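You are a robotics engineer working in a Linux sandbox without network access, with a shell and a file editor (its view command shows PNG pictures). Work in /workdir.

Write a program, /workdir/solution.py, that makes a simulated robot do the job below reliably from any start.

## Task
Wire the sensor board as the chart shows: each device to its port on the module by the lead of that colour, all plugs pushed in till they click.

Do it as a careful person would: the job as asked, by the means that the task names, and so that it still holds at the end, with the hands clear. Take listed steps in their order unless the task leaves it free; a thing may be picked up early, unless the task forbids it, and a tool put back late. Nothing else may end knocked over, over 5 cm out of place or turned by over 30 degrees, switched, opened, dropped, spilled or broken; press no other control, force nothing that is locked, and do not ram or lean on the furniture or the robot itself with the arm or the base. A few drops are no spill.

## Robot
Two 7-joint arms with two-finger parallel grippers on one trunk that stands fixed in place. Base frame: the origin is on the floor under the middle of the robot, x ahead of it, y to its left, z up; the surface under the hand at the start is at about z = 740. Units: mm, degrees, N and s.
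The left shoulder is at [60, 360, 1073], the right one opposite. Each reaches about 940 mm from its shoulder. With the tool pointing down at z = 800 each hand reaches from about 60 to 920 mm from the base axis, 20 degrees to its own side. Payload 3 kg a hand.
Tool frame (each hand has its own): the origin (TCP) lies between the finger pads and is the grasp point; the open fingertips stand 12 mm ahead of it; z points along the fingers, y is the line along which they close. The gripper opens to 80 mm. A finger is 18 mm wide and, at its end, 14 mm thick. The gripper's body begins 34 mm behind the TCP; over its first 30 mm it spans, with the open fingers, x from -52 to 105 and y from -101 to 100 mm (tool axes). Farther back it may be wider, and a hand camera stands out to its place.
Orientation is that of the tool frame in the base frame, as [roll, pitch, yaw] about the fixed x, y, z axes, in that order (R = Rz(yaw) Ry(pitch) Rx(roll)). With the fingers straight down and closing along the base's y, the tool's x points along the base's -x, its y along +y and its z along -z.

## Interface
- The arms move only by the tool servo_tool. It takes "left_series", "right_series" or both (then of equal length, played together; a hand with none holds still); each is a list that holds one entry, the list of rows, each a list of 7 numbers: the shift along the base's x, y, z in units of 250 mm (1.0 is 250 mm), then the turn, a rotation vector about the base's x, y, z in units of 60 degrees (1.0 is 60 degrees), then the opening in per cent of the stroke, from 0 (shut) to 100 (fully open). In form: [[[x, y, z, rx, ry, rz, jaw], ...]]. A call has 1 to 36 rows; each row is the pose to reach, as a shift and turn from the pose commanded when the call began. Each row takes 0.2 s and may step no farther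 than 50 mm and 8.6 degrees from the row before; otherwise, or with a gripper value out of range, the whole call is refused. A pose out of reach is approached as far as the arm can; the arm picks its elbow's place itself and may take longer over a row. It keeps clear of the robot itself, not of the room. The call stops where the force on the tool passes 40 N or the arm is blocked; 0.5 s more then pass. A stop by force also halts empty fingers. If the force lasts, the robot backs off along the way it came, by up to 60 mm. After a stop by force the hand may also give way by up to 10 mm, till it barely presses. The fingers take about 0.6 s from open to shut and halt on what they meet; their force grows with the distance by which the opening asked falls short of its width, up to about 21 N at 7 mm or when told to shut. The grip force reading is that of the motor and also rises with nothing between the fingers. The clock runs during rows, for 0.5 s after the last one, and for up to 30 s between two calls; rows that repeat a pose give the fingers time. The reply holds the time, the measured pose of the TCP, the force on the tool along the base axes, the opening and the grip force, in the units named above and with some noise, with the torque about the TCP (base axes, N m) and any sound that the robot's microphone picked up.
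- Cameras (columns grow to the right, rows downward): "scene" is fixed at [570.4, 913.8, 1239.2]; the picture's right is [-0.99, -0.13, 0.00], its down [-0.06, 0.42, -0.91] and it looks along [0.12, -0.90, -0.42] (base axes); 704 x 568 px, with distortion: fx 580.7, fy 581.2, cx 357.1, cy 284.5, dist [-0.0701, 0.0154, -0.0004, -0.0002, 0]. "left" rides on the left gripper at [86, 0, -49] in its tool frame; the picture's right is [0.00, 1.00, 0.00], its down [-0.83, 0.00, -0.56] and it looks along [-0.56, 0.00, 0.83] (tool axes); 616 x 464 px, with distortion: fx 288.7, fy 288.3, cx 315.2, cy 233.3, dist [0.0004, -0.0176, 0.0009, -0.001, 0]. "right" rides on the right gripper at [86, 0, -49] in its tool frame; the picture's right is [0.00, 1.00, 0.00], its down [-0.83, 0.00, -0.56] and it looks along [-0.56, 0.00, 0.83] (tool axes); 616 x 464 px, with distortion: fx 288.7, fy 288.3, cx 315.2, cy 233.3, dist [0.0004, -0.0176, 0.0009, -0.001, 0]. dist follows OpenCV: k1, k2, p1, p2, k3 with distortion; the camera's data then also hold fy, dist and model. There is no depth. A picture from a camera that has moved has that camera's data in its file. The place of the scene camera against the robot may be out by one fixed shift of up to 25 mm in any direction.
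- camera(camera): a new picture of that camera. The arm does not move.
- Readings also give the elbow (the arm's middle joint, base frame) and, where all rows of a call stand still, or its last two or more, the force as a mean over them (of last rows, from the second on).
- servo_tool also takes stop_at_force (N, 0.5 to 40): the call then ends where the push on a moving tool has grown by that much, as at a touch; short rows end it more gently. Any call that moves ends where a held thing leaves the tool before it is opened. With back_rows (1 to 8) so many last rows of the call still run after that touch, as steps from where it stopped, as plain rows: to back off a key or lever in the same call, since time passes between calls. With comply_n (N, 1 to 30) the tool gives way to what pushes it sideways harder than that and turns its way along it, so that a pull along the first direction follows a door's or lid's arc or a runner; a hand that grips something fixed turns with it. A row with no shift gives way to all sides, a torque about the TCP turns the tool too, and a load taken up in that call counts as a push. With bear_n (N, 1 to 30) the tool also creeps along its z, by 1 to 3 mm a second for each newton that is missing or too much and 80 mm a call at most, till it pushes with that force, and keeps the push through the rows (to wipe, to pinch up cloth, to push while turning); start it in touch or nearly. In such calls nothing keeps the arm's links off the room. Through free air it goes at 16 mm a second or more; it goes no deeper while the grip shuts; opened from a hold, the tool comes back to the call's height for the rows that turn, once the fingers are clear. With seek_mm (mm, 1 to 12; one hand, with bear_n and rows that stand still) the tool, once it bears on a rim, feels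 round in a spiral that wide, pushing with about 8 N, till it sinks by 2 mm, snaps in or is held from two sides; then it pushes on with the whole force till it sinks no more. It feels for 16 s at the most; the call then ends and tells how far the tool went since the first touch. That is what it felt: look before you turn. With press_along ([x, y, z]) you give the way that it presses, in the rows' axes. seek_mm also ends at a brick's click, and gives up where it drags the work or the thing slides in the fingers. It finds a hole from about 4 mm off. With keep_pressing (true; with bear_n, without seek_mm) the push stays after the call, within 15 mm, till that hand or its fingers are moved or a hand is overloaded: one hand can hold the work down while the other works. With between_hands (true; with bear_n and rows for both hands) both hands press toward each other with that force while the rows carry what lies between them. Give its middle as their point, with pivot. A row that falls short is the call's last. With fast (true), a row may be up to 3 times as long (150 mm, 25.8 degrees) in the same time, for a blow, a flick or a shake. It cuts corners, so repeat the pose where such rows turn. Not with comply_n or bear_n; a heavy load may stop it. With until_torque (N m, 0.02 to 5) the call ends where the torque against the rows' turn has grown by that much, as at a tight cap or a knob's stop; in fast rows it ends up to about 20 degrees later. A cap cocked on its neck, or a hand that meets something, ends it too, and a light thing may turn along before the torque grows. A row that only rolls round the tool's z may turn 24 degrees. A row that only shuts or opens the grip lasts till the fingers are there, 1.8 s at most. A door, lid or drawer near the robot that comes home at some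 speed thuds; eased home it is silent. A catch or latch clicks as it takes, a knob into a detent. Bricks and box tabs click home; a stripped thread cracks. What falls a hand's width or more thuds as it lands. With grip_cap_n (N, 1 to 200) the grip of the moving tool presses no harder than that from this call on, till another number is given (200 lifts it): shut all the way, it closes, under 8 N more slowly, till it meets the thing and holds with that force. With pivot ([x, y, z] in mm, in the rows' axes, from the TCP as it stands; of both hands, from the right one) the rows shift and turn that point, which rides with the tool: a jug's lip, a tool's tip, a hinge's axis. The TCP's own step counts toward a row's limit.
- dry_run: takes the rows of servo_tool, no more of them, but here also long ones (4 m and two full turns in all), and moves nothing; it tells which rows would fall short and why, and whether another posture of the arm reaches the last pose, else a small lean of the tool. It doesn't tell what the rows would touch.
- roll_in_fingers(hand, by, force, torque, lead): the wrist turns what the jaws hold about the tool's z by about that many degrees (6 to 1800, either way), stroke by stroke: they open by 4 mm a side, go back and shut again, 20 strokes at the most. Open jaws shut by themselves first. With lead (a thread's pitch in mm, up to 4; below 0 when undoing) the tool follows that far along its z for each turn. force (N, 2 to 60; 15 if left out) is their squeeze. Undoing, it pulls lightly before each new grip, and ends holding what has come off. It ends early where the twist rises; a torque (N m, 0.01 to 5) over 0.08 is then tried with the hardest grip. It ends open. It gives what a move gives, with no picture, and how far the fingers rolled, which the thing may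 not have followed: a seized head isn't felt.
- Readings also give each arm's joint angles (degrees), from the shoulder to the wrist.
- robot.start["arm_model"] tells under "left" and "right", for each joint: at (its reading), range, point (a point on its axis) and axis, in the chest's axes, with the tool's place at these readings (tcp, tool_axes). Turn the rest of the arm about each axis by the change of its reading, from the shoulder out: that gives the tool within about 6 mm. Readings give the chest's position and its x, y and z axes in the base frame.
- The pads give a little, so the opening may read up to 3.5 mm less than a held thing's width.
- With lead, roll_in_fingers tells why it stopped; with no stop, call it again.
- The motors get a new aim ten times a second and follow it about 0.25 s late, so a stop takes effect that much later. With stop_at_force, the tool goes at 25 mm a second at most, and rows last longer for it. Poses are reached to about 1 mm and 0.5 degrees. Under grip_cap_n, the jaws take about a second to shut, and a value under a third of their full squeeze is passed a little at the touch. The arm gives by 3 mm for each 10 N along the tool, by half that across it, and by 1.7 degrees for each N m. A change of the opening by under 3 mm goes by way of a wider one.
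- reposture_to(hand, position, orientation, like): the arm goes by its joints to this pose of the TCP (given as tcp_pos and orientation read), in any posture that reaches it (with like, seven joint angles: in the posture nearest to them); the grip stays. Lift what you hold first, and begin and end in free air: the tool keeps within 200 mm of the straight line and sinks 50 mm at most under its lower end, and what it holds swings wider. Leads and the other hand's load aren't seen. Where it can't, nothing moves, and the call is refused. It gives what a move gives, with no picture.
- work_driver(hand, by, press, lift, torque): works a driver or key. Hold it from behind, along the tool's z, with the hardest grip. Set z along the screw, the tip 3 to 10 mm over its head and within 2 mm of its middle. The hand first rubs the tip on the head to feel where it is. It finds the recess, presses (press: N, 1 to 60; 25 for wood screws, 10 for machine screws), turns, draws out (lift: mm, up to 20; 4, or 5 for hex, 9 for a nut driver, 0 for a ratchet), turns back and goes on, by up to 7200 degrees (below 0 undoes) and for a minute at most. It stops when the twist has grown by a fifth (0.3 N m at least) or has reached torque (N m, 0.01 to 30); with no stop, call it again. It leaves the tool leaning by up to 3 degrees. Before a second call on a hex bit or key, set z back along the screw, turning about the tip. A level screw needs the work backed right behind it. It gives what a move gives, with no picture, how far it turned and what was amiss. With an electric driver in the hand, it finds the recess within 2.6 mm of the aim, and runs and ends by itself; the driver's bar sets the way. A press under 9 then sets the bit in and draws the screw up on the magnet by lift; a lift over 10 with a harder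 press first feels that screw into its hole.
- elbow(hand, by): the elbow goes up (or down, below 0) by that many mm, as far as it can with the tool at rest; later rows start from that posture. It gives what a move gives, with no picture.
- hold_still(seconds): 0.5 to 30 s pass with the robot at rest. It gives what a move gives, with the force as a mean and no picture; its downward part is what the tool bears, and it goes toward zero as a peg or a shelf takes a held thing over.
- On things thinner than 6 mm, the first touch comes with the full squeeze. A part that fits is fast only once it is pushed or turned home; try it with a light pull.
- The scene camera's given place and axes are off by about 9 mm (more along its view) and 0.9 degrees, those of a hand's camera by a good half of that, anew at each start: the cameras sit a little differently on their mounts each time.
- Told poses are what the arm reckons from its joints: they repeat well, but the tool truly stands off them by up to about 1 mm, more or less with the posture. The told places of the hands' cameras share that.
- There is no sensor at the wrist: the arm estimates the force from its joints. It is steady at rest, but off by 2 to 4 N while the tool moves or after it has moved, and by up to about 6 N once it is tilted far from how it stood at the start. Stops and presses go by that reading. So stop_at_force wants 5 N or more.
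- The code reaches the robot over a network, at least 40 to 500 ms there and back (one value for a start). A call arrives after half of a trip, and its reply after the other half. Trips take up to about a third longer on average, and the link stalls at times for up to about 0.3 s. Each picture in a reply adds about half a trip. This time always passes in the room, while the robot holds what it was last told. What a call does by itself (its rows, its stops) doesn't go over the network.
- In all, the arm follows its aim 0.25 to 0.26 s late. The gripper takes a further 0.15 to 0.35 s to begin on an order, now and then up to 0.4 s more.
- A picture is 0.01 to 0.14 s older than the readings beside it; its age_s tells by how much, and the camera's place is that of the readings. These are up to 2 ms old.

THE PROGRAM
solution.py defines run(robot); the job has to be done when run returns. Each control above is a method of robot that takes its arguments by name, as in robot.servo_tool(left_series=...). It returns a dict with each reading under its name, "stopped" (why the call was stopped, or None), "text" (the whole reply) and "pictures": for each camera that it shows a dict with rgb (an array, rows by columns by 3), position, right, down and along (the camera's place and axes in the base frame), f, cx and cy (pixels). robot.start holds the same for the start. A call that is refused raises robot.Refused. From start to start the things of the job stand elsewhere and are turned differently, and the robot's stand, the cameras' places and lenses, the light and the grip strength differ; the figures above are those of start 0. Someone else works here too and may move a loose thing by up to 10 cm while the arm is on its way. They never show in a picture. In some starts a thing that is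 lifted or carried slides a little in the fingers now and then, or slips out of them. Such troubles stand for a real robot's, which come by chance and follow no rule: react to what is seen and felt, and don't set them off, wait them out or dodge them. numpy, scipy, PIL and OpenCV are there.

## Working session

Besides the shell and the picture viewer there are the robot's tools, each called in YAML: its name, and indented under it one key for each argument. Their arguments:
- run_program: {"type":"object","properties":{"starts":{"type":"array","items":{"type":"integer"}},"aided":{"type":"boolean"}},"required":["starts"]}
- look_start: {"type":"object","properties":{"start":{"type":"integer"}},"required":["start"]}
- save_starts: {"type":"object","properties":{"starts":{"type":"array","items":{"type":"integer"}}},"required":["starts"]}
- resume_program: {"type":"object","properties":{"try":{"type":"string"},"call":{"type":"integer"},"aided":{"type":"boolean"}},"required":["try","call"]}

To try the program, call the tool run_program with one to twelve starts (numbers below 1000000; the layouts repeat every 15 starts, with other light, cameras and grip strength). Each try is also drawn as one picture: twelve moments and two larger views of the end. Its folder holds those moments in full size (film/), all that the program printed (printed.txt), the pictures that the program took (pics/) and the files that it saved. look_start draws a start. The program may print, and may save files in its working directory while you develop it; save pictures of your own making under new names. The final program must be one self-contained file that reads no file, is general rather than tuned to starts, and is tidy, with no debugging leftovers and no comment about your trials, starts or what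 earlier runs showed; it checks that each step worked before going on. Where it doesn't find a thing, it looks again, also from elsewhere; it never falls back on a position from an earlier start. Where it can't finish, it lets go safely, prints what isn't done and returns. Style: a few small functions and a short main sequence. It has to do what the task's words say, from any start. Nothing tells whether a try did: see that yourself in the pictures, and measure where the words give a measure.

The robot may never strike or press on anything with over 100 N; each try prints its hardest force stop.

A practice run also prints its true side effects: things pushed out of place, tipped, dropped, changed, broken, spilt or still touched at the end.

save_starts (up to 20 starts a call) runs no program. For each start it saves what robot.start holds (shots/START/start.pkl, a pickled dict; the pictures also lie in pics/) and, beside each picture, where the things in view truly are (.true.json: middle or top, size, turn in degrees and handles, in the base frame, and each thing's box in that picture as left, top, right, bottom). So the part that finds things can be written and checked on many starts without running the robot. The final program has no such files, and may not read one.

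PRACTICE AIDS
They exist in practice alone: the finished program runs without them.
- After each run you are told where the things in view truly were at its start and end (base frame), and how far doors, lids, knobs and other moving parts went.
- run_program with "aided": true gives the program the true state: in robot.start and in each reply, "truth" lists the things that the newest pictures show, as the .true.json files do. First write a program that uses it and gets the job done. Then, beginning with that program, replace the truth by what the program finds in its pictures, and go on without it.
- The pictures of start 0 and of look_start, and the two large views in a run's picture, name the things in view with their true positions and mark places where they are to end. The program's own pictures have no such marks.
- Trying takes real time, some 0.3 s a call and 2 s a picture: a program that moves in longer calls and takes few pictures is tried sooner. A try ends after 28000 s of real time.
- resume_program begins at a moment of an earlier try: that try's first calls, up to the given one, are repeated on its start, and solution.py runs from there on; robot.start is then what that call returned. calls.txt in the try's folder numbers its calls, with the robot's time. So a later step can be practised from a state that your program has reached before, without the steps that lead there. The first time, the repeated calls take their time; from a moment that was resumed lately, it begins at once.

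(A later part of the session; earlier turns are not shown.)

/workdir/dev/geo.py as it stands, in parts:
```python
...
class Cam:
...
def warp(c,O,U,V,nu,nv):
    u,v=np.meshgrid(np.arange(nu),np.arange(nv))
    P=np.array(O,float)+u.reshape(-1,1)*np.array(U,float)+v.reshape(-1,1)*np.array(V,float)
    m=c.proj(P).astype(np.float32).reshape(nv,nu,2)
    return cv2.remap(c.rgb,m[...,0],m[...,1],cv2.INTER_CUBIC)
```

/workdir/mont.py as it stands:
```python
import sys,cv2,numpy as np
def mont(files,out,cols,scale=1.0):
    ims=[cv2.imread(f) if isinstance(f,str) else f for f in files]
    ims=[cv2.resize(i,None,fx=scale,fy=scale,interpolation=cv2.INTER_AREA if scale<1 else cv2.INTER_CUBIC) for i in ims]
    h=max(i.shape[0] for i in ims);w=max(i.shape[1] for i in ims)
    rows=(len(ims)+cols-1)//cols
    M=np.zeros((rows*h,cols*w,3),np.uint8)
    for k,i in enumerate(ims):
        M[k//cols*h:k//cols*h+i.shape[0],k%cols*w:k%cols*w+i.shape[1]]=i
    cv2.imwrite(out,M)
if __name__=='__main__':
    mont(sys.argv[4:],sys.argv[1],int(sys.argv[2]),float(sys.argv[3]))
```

View /workdir/v/a.png

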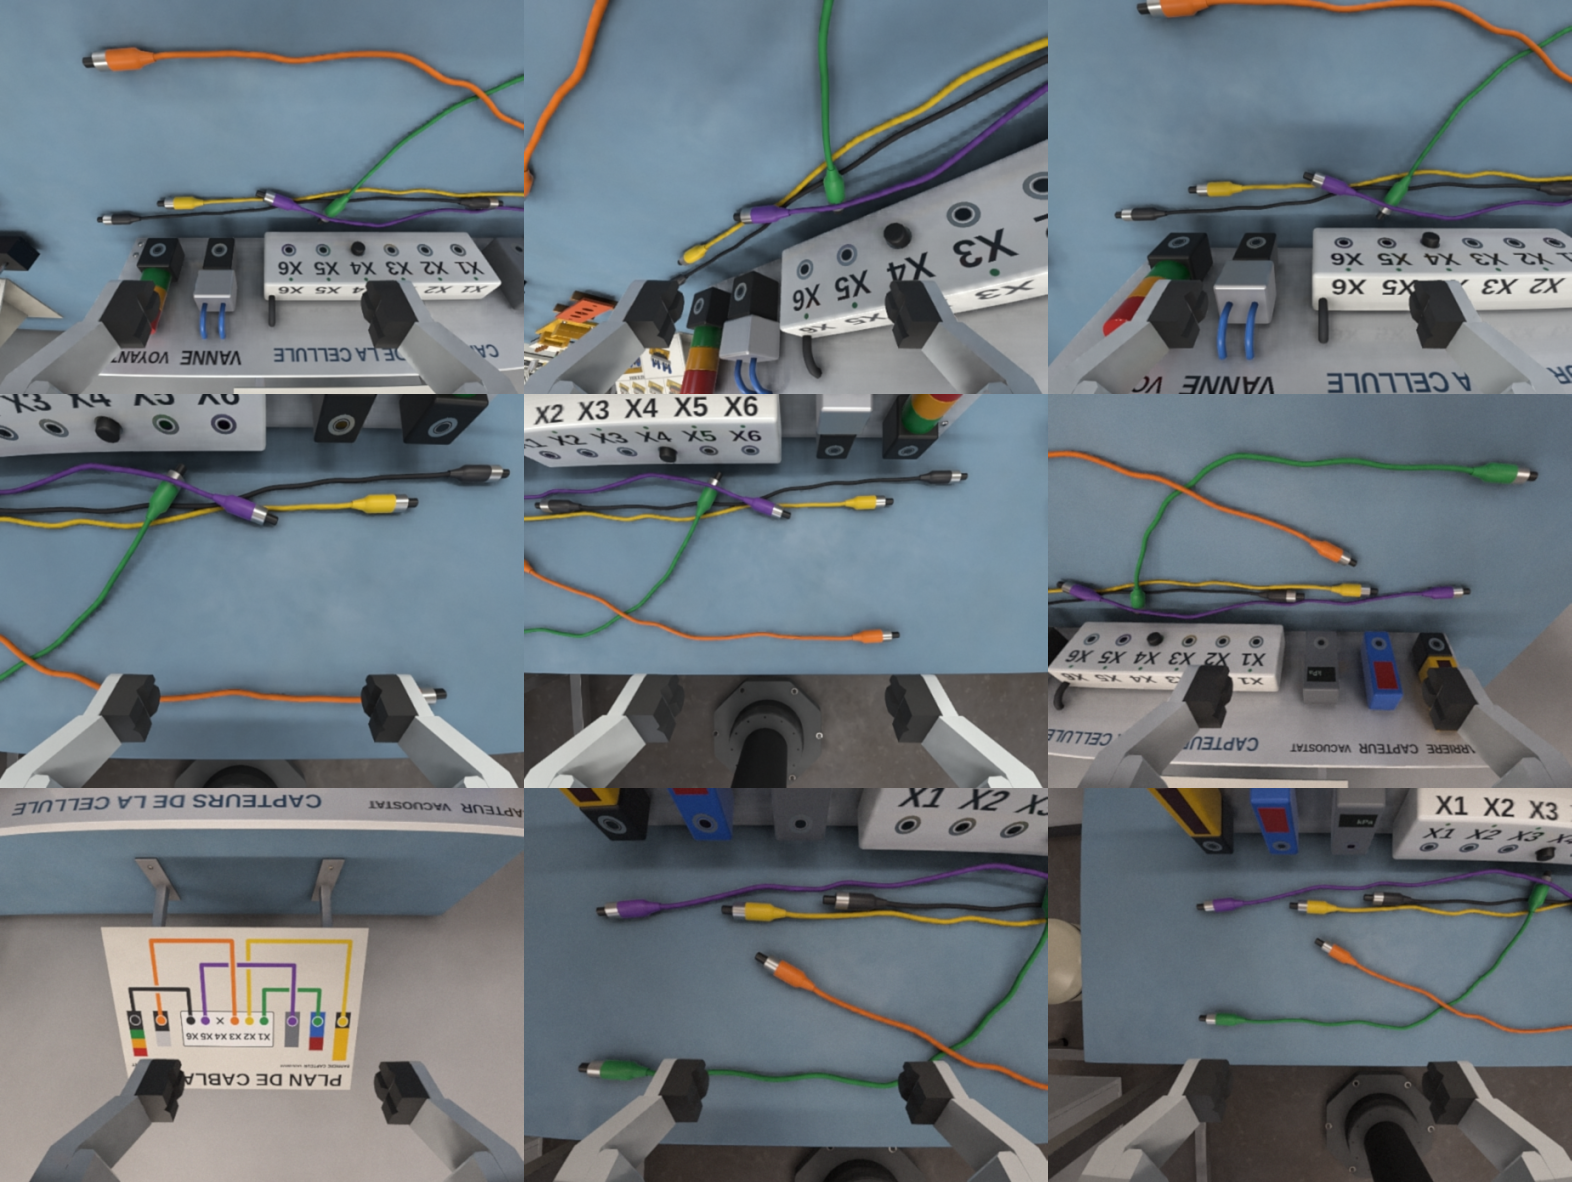

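```bash
cd /workdir && ls && ls dev runs && cat dev/base.py dev/geo.py dev/kin.py && nproc && free -g
```

```text
dev
mont.py
pics
runs
shots
solution.py
start0
v
dev:
base.py
e1.py
e2.py
e3.py
e4.py
e5.py
e6.py
geo.py
kin.py

runs:
002_start0
003_start0
004_start0
005_start0
006_start0
007_start0
007_start1
007_start2
007_start3
007_start4
007_start5
007_start6
007_start7
import numpy as np, cv2, pickle
from scipy.spatial.transform import Rotation as Ro
np.set_printoptions(precision=1,suppress=True,linewidth=200)
def rot(yaw=0,tilt=0):
    return (Ro.from_euler('z',yaw,degrees=True)*Ro.from_euler('y',-tilt,degrees=True)).as_matrix()@np.diag([-1.,1,-1])
class Arm:
    def __init__(s,robot,h):
        s.r=robot;s.h=h;s.upd(robot.start);s.jaw=robot.start[h+'_finger_gap']/.8;s.cp=s.p.copy();s.cR=s.R.copy()
    def upd(s,r):
        s.last=r
        s.p=np.array(r[s.h+'_tcp_pos']);s.R=Ro.from_euler('xyz',r[s.h+'_orientation'],degrees=True).as_matrix()
    def go(s,p=None,R=None,jaw=None,step=40,n=1,**kw):
        if R is None:R=s.cR
        if p is None:p=s.cp
        if jaw is not None:s.jaw=jaw
        p=np.array(p,float)
        d=p-s.cp;rv=Ro.from_matrix(R@s.cR.T).as_rotvec(degrees=True)
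        n=min(36,max(n,int(np.ceil(max(np.linalg.norm(d)/step,np.linalg.norm(rv)/7.5)))))
        rows=[[*(d*k/n/250),*(rv*k/n/60),min(100,s.jaw)] for k in range(1,n+1)]
        r=s.r.servo_tool(**{s.h+'_series':[[[float(v) for v in q] for q in rows]]},**kw);s.upd(r)
        s.cp,s.cR=p,R
        if r['stopped'] or 'bear_n' in kw: s.cp,s.cR=s.p.copy(),s.R.copy()
        print(s.h[0],p,'->',s.p,'ae %.1f'%np.degrees(Ro.from_matrix(R@s.R.T).magnitude()),(r['stopped'] or '')[:90],r['t'],'F',r[s.h+'_force'],'gap',r[s.h+'_finger_gap'],r[s.h+'_gripper_force'],[l for l in r['text'].split('\n') if not l.startswith(('left','right','t:','chest','stop'))])
        return r
LOG=[]
def snap(robot,cam,tag=''):
    r=robot.camera(camera=cam);LOG.append((tag,cam,r));pickle.dump(LOG,open('log.pkl','wb'));return r
def hp(head,tilt=32): return rot(head+180,-tilt)
def repose(a,p,R,like):
    r=a.r.reposture_to(hand=a.h,position=[float(v) for v in p],orientation=[float(v) for v in Ro.from_matrix(R).as_euler('xyz',degrees=True)],like=like);a.upd(r);a.cp=np.array(p,float);a.cR=R
    print(a.h,'repose',a.p,r['t'],r['stopped'],r[a.h+'_joint angles'])
def both(L,pl,Rl,Q,pr,Rr):
    ds=[(np.array(p)-a.cp,Ro.from_matrix(R@a.cR.T).as_rotvec(degrees=True),a) for a,p,R in ((L,pl,Rl),(Q,pr,Rr))]
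    n=int(np.ceil(max(max(np.linalg.norm(d)/30,np.linalg.norm(rv)/6) for d,rv,a in ds)))
    r=L.r.servo_tool(**{a.h+'_series':[[[float(v) for v in [*(d*k/n/250),*(rv*k/n/60),a.jaw]] for k in range(1,n+1)]] for d,rv,a in ds})
    for a,p,R in ((L,pl,Rl),(Q,pr,Rr)):
        a.upd(r);a.cp=np.array(p,float);a.cR=R;print('both',a.p,r['t'],r['stopped'],r[a.h+'_joint angles'],r[a.h+'_force'])
def tell(r):
    print('   >>',[l for l in r['text'].split('\n') if not l.startswith(('left_','right_','t:','chest','left joints','right joints'))])
import numpy as np, cv2, pickle
from scipy.spatial.transform import Rotation as Ro
from scipy.optimize import least_squares
np.set_printoptions(precision=2,suppress=True,linewidth=200)
class Cam:
    def __init__(s,p,dt=np.zeros(3),dr=np.zeros(3),df=1.0):
        R=np.array([p['right'],p['down'],p['along']],float).T
        u,_,vt=np.linalg.svd(R);R=u@vt
        s.o=np.array(p['position'])+R@dt;s.R=R@Ro.from_rotvec(dr,degrees=True).as_matrix()
        s.K=np.array([[p['f']*df,0,p['cx']],[0,p['fy']*df,p['cy']],[0,0,1]]);s.d=np.array(p['dist'],float);s.rgb=p['rgb']
    def proj(s,P):
        P=np.atleast_2d(P).astype(float);Q=(P-s.o)@s.R
        return cv2.projectPoints(Q,np.zeros(3),np.zeros(3),s.K,s.d)[0].reshape(-1,2)
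    def ray(s,uv):
        n=cv2.undistortPoints(np.array(uv,float).reshape(-1,1,2),s.K,s.d).reshape(-1,2)
        d=np.c_[n,np.ones(len(n))]@s.R.T
        return d/np.linalg.norm(d,axis=1)[:,None]
    def hit(s,uv,axis,val):
        d=s.ray(uv);return s.o+d*((val-s.o[axis])/d[:,axis])[:,None]
def tri(obs):
    A=np.zeros((3,3));b=np.zeros(3)
    for c,uv in obs:
        d=c.ray(uv)[0];M=np.eye(3)-np.outer(d,d);A+=M;b+=M@c.o
    return np.linalg.solve(A,b)
def warp(c,O,U,V,nu,nv):
    u,v=np.meshgrid(np.arange(nu),np.arange(nv))
    P=np.array(O,float)+u.reshape(-1,1)*np.array(U,float)+v.reshape(-1,1)*np.array(V,float)
    m=c.proj(P).astype(np.float32).reshape(nv,nu,2)
    return cv2.remap(c.rgb,m[...,0],m[...,1],cv2.INTER_CUBIC)
import numpy as np,pickle
from scipy.spatial.transform import Rotation as Ro
from scipy.optimize import least_squares
np.set_printoptions(precision=0,suppress=True,linewidth=200)
st=pickle.load(open('/workdir/shots/0/start.pkl','rb'))
def rot(yaw=0,tilt=0,roll=0):
    return (Ro.from_euler('z',yaw,degrees=True)*Ro.from_euler('x',roll,degrees=True)*Ro.from_euler('y',-tilt,degrees=True)).as_matrix()@np.diag([-1.,1,-1])
class Kin:
    def __init__(s,h):
        m=st['arm_model'][h];s.at=np.array(m['at']);s.pt=np.array(m['point'])+[0,0,1073];s.ax=np.array(m['axis']);s.ax/=np.linalg.norm(s.ax,axis=1)[:,None]
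        s.tcp=np.array(m['tcp'])+[0,0,1073];s.R0=np.array(m['tool_axes']).T;s.lim=np.array(m['range'])
    def fk(s,q):
        Rs=Ro.from_rotvec(s.ax*np.radians(q-s.at)[:,None]).as_matrix()
        R=np.eye(3);t=np.zeros(3);P=[];A=[]
        for i in range(7):
            P.append(R@s.pt[i]+t);A.append(R@s.ax[i])
            t=t+R@(s.pt[i]-Rs[i]@s.pt[i]);R=R@Rs[i]
        p=R@s.tcp+t;P=np.array(P);A=np.array(A)
        return p,R@s.R0,P,np.r_[np.cross(A,p-P).T,A.T*300]
    def ik(s,p,R,q,it=60,clip=True):
        q=np.array(q,float)
        for _ in range(it):
            pp,RR,P,J=s.fk(q);e=np.r_[p-pp,Ro.from_matrix(R@RR.T).as_rotvec()*300]
            if np.linalg.norm(e)<.05:break
            d=np.degrees(J.T@np.linalg.solve(J@J.T+100*np.eye(6),e));q+=d*min(1,15/abs(d).max())
            if clip:q=np.clip(q,s.lim[:,0],s.lim[:,1])
        return q,np.linalg.norm(e)
    def manifold(s,p,R,q0):
        q0,e=s.ik(p,R,q0,200);out=[q0]
        for sg in (1,-1):
            q=q0;n0=None
            for k in range(60):
                n=np.linalg.svd(s.fk(q)[3])[2][-1]
                n=n*(sg*np.sign(n[0]) if n0 is None else np.sign(n@n0));n0=n
                q,e=s.ik(p,R,q+8*n,clip=False)
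                if (q<s.lim[:,0]).any() or (q>s.lim[:,1]).any():break
                out=out+[q] if sg>0 else [q]+out
        return out
if __name__=='__main__':
    K=Kin('left')
    print(K.fk(np.array([-143.9, -59.6, 129.5, 95.0, -90.8, -32.8, 118.7]))[:2])
    for p,R in [([560,331,756],rot(90,30)),([725,301,799],rot(0,30)),([725,64,799],rot(0,30)),([560,331,756],rot(90,18))]:
        print(p)
        for q in K.manifold(np.array(p),R,[8,30,-4,120,0,10,0])[::3]:
            f=K.fk(q);print('  ',q,f[2][3],'smin %.0f'%np.linalg.svd(f[3])[1][-1])
2
               total        used        free      shared  buff/cache   available
Mem:               3           0           3           0           0           3
Swap:              0           0           0
```

```bash
cd /workdir && cat dev/e5.py 2>/dev/null | head -120; echo ------; cat dev/e6.py; ls v | head -100
```

```text
def run(robot):
    L=Arm(robot,'left');Q=Arm(robot,'right')
    repose(L,[560,331,880],hp(90),[23,30,-14,128,-42,34,-41])
    repose(Q,[553,-115,880],hp(-90),[30,45,-3,100,-29,56,-42])
    for a,p in ((L,[560,331]),(Q,[553,-115])):
        a.go([*p,790],jaw=40);snap(robot,a.h)
        a.go([*p,762]);a.go([*p,756.5],step=2)
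        a.go(jaw=0);snap(robot,a.h)
    both(L,[570,320,860],hp(85),Q,[570,-100,860],hp(-85))
    both(L,[660,301.4,860],hp(0),Q,[620,20,860],hp(-20))
    snap(robot,'scene')
    L.go([700,301.4,799]);snap(robot,'left')
    L.go([718,301.4,799]);snap(robot,'left')
    r=L.go(n=4,bear_n=15,seek_mm=5,press_along=[1,0,0]);tell(r)
    snap(robot,'left')
    r=L.go(n=10,bear_n=25,press_along=[1,0,0]);tell(r)
    for i in range(4):
        L.go(L.cp+[-1.5,0,0],n=2)
    L.go(L.p);L.go(jaw=35);L.go(L.cp+[-30,0,50]);L.go([600,450,900]);print(L.last['left_joint angles'])
    Q.go([660,148.5,860],hp(0));Q.go([700,148.5,799]);snap(robot,'right');print(Q.last['right_joint angles'])
    Q.go([718,148.5,799]);snap(robot,'right')
    for i in range(10):
        Q.go(Q.cp+[2.5,0,0],n=2,stop_at_force=30)
    snap(robot,'right')
    Q.go(Q.p);Q.go(jaw=35);Q.go(Q.cp+[-30,0,50]);Q.go([600,-50,900]);snap(robot,'scene')
------
def run(robot):
    L=Arm(robot,'left');Q=Arm(robot,'right')
    for a,yc,s in ((Q,-90,-1),(L,230,1)):
        for k,(p,yaw,tilt) in enumerate([((600,yc,930),0,10),((680,yc,850),0,25),((670,yc-90*s,860),40*s,15),((670,yc+90*s,860),-40*s,15),((700,yc,930),0,-10)]):
            a.go(p,rot(yaw,tilt));snap(robot,a.h,'cal%d'%k)
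        if a is L:
            a.go((760,130,1090),rot(0,42));snap(robot,a.h,'chart')
        a.go((600,yc+100*s,1000),rot(-40*s,0))
        repose(a,(590,yc,860),hp(0,42),[25,35,-15,115,-5,10,-160]);snap(robot,a.h,'cal5')
        a.go((585,80+180*s,960),hp(0));snap(robot,a.h,'home')
        if a is Q:a.go((585,-300,960))
a.png
b.png
c.png
```

```bash
cd /workdir && python3 - <<'E'
import pickle,cv2,numpy as np
from PIL import Image
L=pickle.load(open('runs/007_start0/log.pkl','rb'))
ims=[r['pictures'][c]['rgb'] for t,c,r in L]
print([(t,c) for t,c,r in L])
rows=[]
for i in range(0,16,4):
    rr=[ims[j] if j<len(ims) else np.zeros_like(ims[0]) for j in range(i,i+4)]
    rows.append(np.hstack(rr))
Image.fromarray(cv2.resize(np.vstack(rows),None,fx=.75,fy=.75,interpolation=cv2.INTER_AREA)).save('v/a.png')
print(L[0][2].keys(), L[0][2]['pictures']['right'].keys())
E
cat shots/0/pics/*scene.true.json | head -60; ls shots/0 shots/0/pics
```

```text
[('cal0', 'right'), ('cal1', 'right'), ('cal2', 'right'), ('cal3', 'right'), ('cal4', 'right'), ('cal5', 'right'), ('home', 'right'), ('cal0', 'left'), ('cal1', 'left'), ('cal2', 'left'), ('cal3', 'left'), ('cal4', 'left'), ('chart', 'left'), ('cal5', 'left'), ('home', 'left')]
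dict_keys(['stopped', 'text', 'taken', 'pictures']) dict_keys(['position', 'right', 'down', 'along', 'f', 'cx', 'cy', 'fy', 'dist', 'model', 'age_s', 'rgb'])
{"time_s": 0.0, "things": [{"name": "yellow lead", "centre": [762.0, 215.0, 743.0], "corners": [[713.0, 15.0, 747.0], [794.0, 418.0, 747.0], [794.0, 418.0, 747.0], [713.0, 15.0, 747.0]], "top_z": 747.0, "box": [234, 309, 350, 453]}, {"name": "yellow plug", "centre": [797.0, 444.0, 747.0], "size": [15.0, 15.0, 57.0], "yaw": 158.0, "tilt": 90, "foot_top_z": [740.0, 755.0], "box": [211, 450, 238, 487]}, {"name": "yellow plug", "centre": [708.0, -11.0, 747.0], "size": [15.0, 15.0, 57.0], "yaw": 155.0, "tilt": 90, "foot_top_z": [740.0, 755.0], "box": [347, 296, 361, 311]}, {"name": "green lead", "centre": [557.0, 108.0, 743.0], "corners": [[554.0, -98.0, 747.0], [554.0, -98.0, 747.0], [560.0, 314.0, 747.0], [560.0, 314.0, 747.0]], "top_z": 747.0, "box": [425, 288, 440, 416]}, {"name": "green plug", "centre": [560.0, 340.0, 747.0], "size": [15.0, 15.0, 57.0], "yaw": 166.0, "tilt": 90, "foot_top_z": [740.0, 755.0], "box": [420, 415, 433, 447]}, {"name": "green plug", "centre": [553.0, -124.0, 747.0], "size": [15.0, 15.0, 57.0], "yaw": 165.0, "tilt": 90, "foot_top_z": [740.0, 755.0], "box": [434, 275, 442, 290]}, {"name": "purple lead", "centre": [758.0, 74.0, 744.0], "corners": [[757.0, -131.0, 747.0], [757.0, -131.0, 747.0], [733.0, 278.0, 747.0], [733.0, 278.0, 747.0]], "top_z": 747.0, "box": [302, 275, 340, 390]}, {"name": "purple plug", "centre": [727.0, 304.0, 747.0], "size": [15.0, 15.0, 57.0], "yaw": 13.0, "tilt": 90, "foot_top_z": [738.0, 757.0], "box": [302, 390, 313, 418]}, {"name": "purple plug", "centre": [756.0, -158.0, 747.0], "size": [15.0, 15.0, 57.0], "yaw": 179.0, "tilt": 90, "foot_top_z": [738.0, 757.0],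 "box": [337, 264, 347, 277]}, {"name": "orange lead", "centre": [601.0, 20.0, 743.0], "corners": [[599.0, -186.0, 747.0], [599.0, -186.0, 747.0], [601.0, 226.0, 747.0], [601.0, 226.0, 747.0]], "top_z": 747.0, "box": [400, 269, 418, 377]}, {"name": "orange plug", "centre": [601.0, 252.0, 747.0], "size": [15.0, 15.0, 57.0], "yaw": 155.0, "tilt": 90, "foot_top_z": [740.0, 755.0], "box": [394, 376, 406, 402]}, {"name": "orange plug", "centre": [599.0, -213.0, 747.0], "size": [15.0, 15.0, 57.0], "yaw": 167.0, "tilt": 90, "foot_top_z": [740.0, 755.0], "box": [414, 258, 422, 271]}, {"name": "black lead", "centre": [647.0, 84.0, 743.0], "corners": [[635.0, -121.0, 747.0], [659.0, 290.0, 747.0], [659.0, 290.0, 747.0], [635.0, -121.0, 747.0]], "top_z": 747.0, "box": [357, 280, 399, 400]}, {"name": "black plug", "centre": [660.0, 316.0, 747.0], "size": [15.0, 15.0, 57.0], "yaw": 164.0, "tilt": 90, "foot_top_z": [740.0, 755.0], "box": [345, 399, 361, 428]}, {"name": "black plug", "centre": [633.0, -148.0, 747.0], "size": [15.0, 15.0, 57.0], "yaw": 162.0, "tilt": 90, "foot_top_z": [740.0, 755.0], "box": [395, 269, 404, 283]}]}shots/0:
pics
start.pkl

shots/0/pics:
000_left.json
000_left.png
000_left.true.json
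000_right.json
000_right.png
000_right.true.json
000_scene.json
000_scene.png
000_scene.true.json
```

View /workdir/v/a.png

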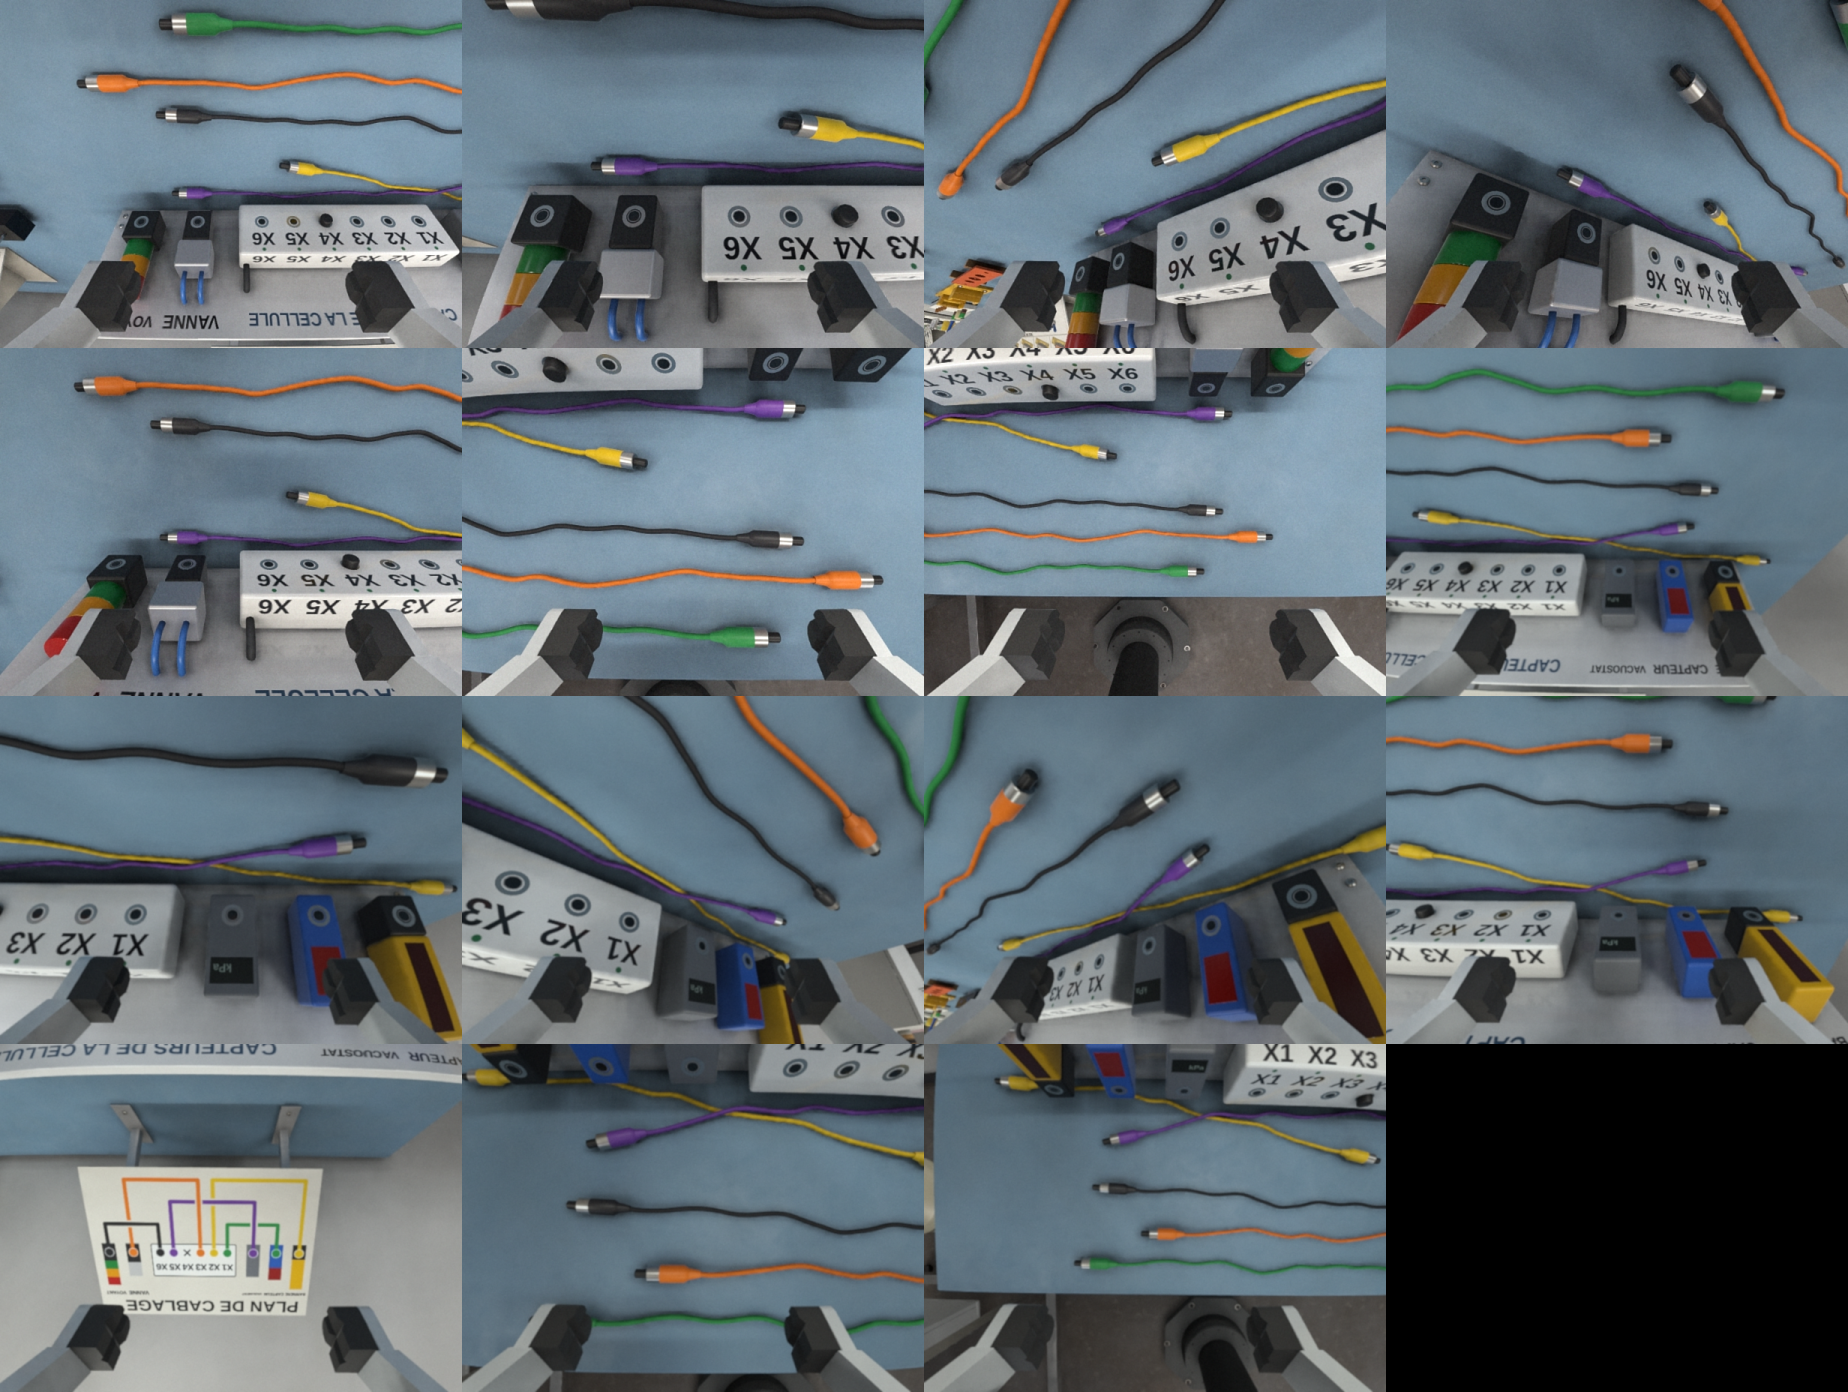

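```bash
cd /workdir && ls runs/006_start0/pics && python3 mont.py v/a.png 3 0.9 $(ls runs/006_start0/pics/*.png | tail -9) && python3 - <<'E'
import pickle
st=pickle.load(open('shots/0/start.pkl','rb'))
print(st['arm_model']['left']['range'],st['arm_model']['right']['range'])
print(st.keys())
E
```

```text
000_left.json
000_left.png
000_right.json
000_right.png
000_scene.json
000_scene.png
005_left.json
005_left.png
009_left.json
009_left.png
012_right.json
012_right.png
016_right.json
016_right.png
020_scene.json
020_scene.png
022_left.json
022_left.png
024_left.json
024_left.png
027_left.json
027_left.png
042_right.json
042_right.png
044_right.json
044_right.png
057_right.json
057_right.png
063_scene.json
063_scene.png
[[-164.0, 164.0], [-99.0, 99.0], [-164.0, 164.0], [6.0, 174.0], [-164.0, 164.0], [-33.0, 179.0], [-209.0, 119.0]] [[-164.0, 164.0], [-99.0, 99.0], [-164.0, 164.0], [6.0, 174.0], [-164.0, 164.0], [-33.0, 179.0], [-209.0, 119.0]]
dict_keys(['stopped', 'text', 't', 'left_tcp_pos', 'left_orientation', 'left_force', 'left_ft_torque', 'left_finger_gap', 'left_gripper_force', 'left_joint angles', 'left_elbow', 'right_tcp_pos', 'right_orientation', 'right_force', 'right_ft_torque', 'right_finger_gap', 'right_gripper_force', 'right_joint angles', 'right_elbow', 'chest position', 'chest axes', 'pictures', 'arm_model'])
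```

View /workdir/v/a.png

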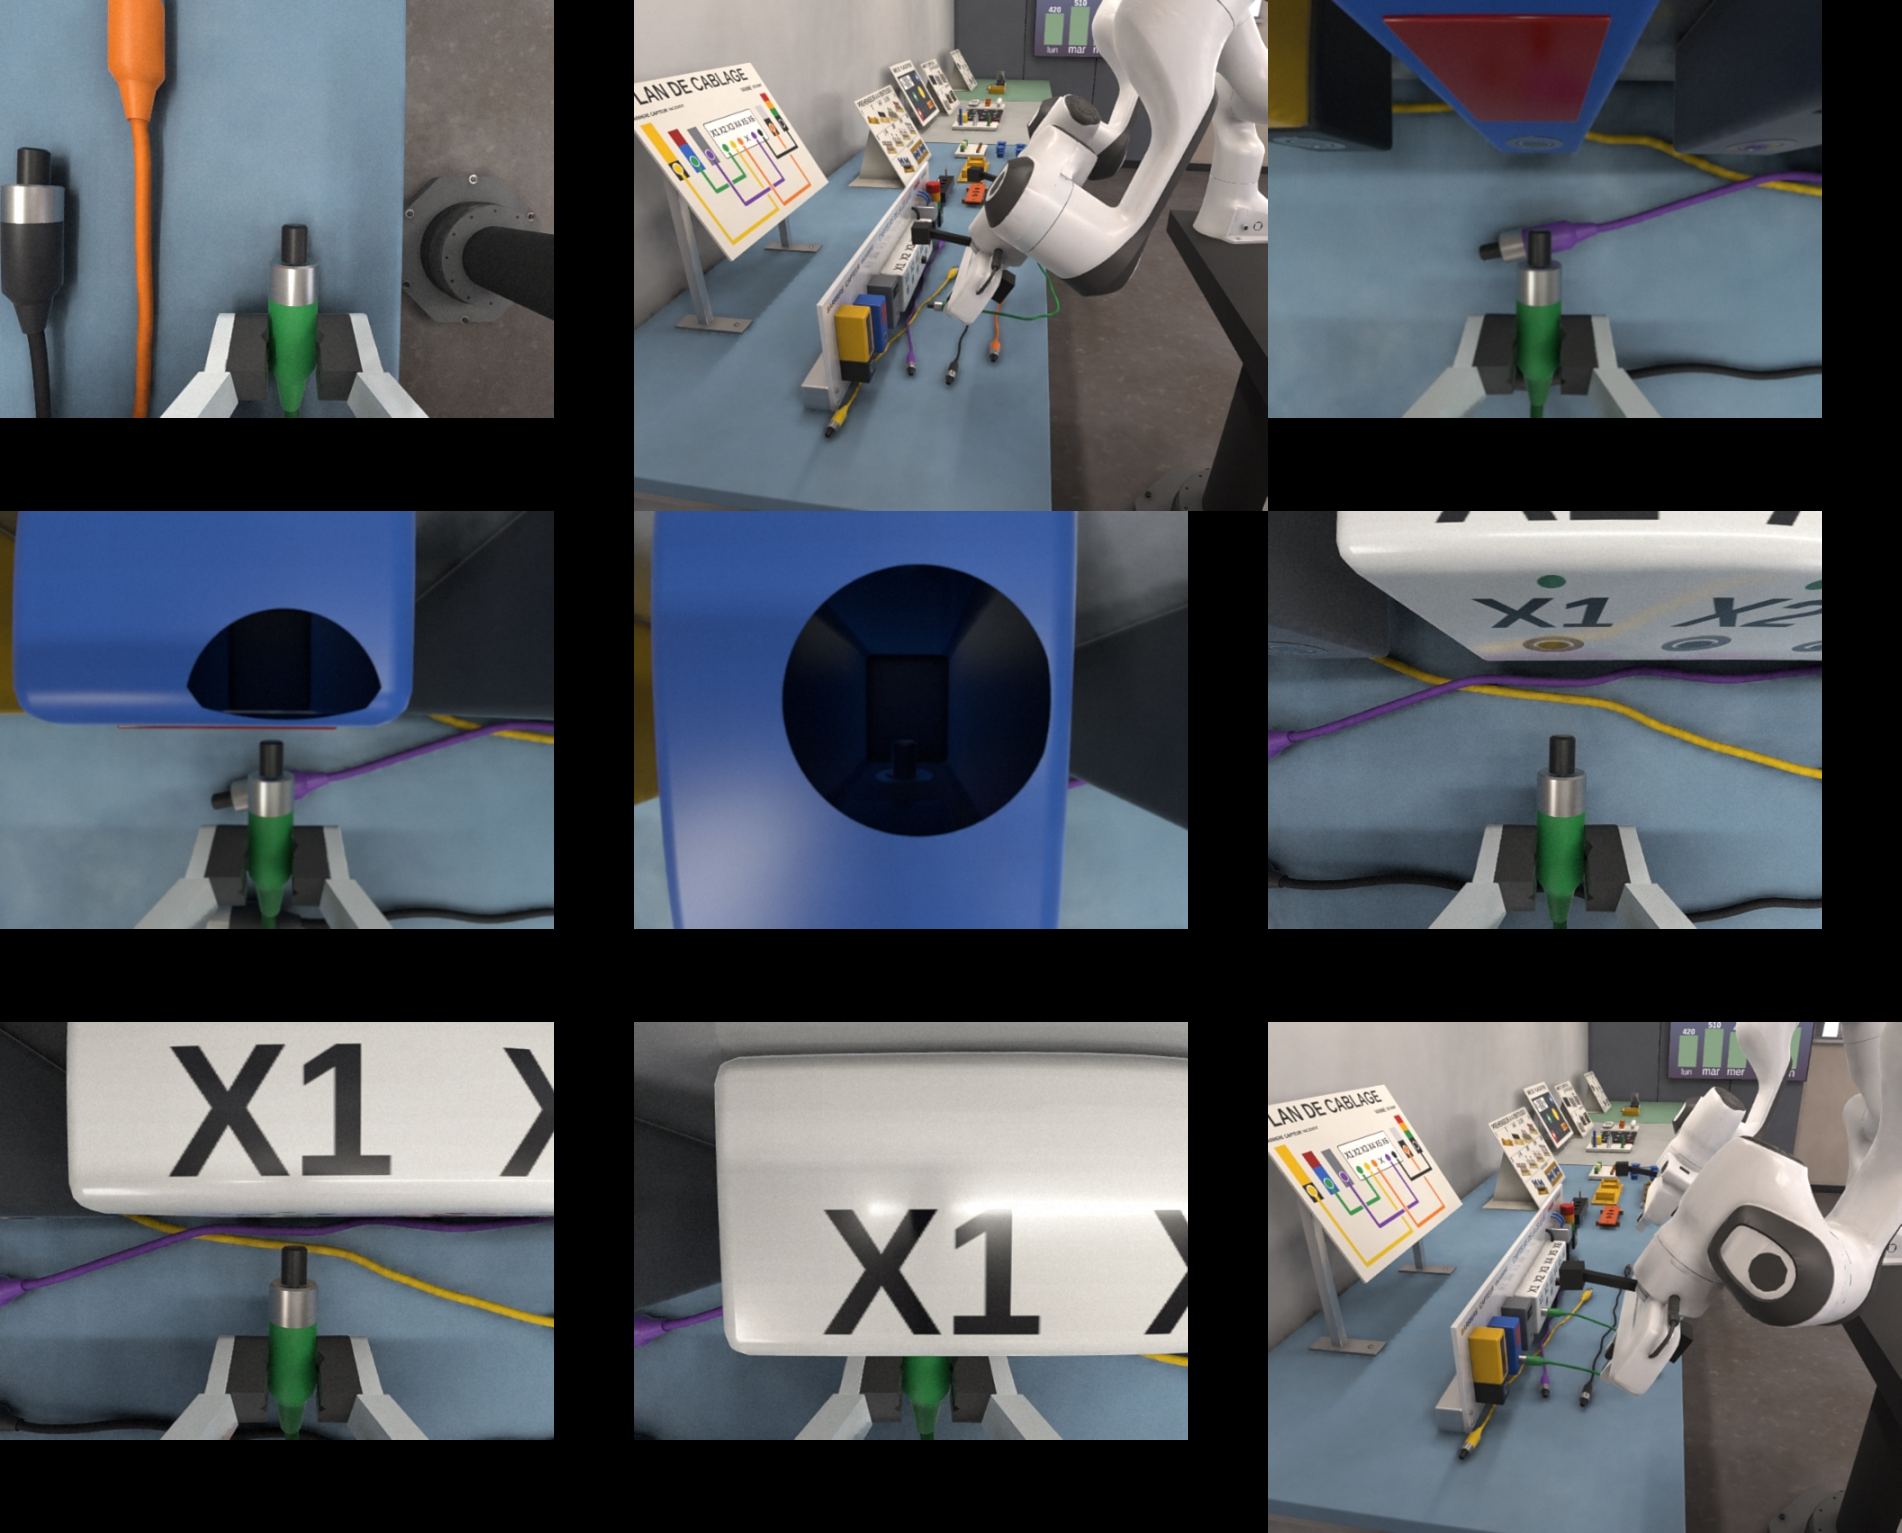

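```bash
cd /workdir && cat > dev/t1.py <<'E'
import sys;sys.path.insert(0,'dev')
from geo import *
from PIL import Image
ys=[375,303,231,150,108,66,24,-18,-60,-145,-220]
rows=[]
for s in (0,3,5):
  L=pickle.load(open(f'runs/007_start{s}/log.pkl','rb'))
  for t,c,r in L:
    if t in('chart','home'):continue
    cam=Cam(r['pictures'][c])
    im=warp(cam,[763,410,812],[0,-.4,0],[0,0,-.4],1680,110) 
    if (t in ('cal0','cal1','cal5','cal2') and s==0) or (s and t in('cal0','cal4')): rows.append(im)
Image.fromarray(np.vstack(rows)).save('v/a.png')
E
python3 dev/t1.py
```

```text
/workdir/dev/geo.py:28: RuntimeWarning: overflow encountered in cast
  m=c.proj(P).astype(np.float32).reshape(nv,nu,2)
```

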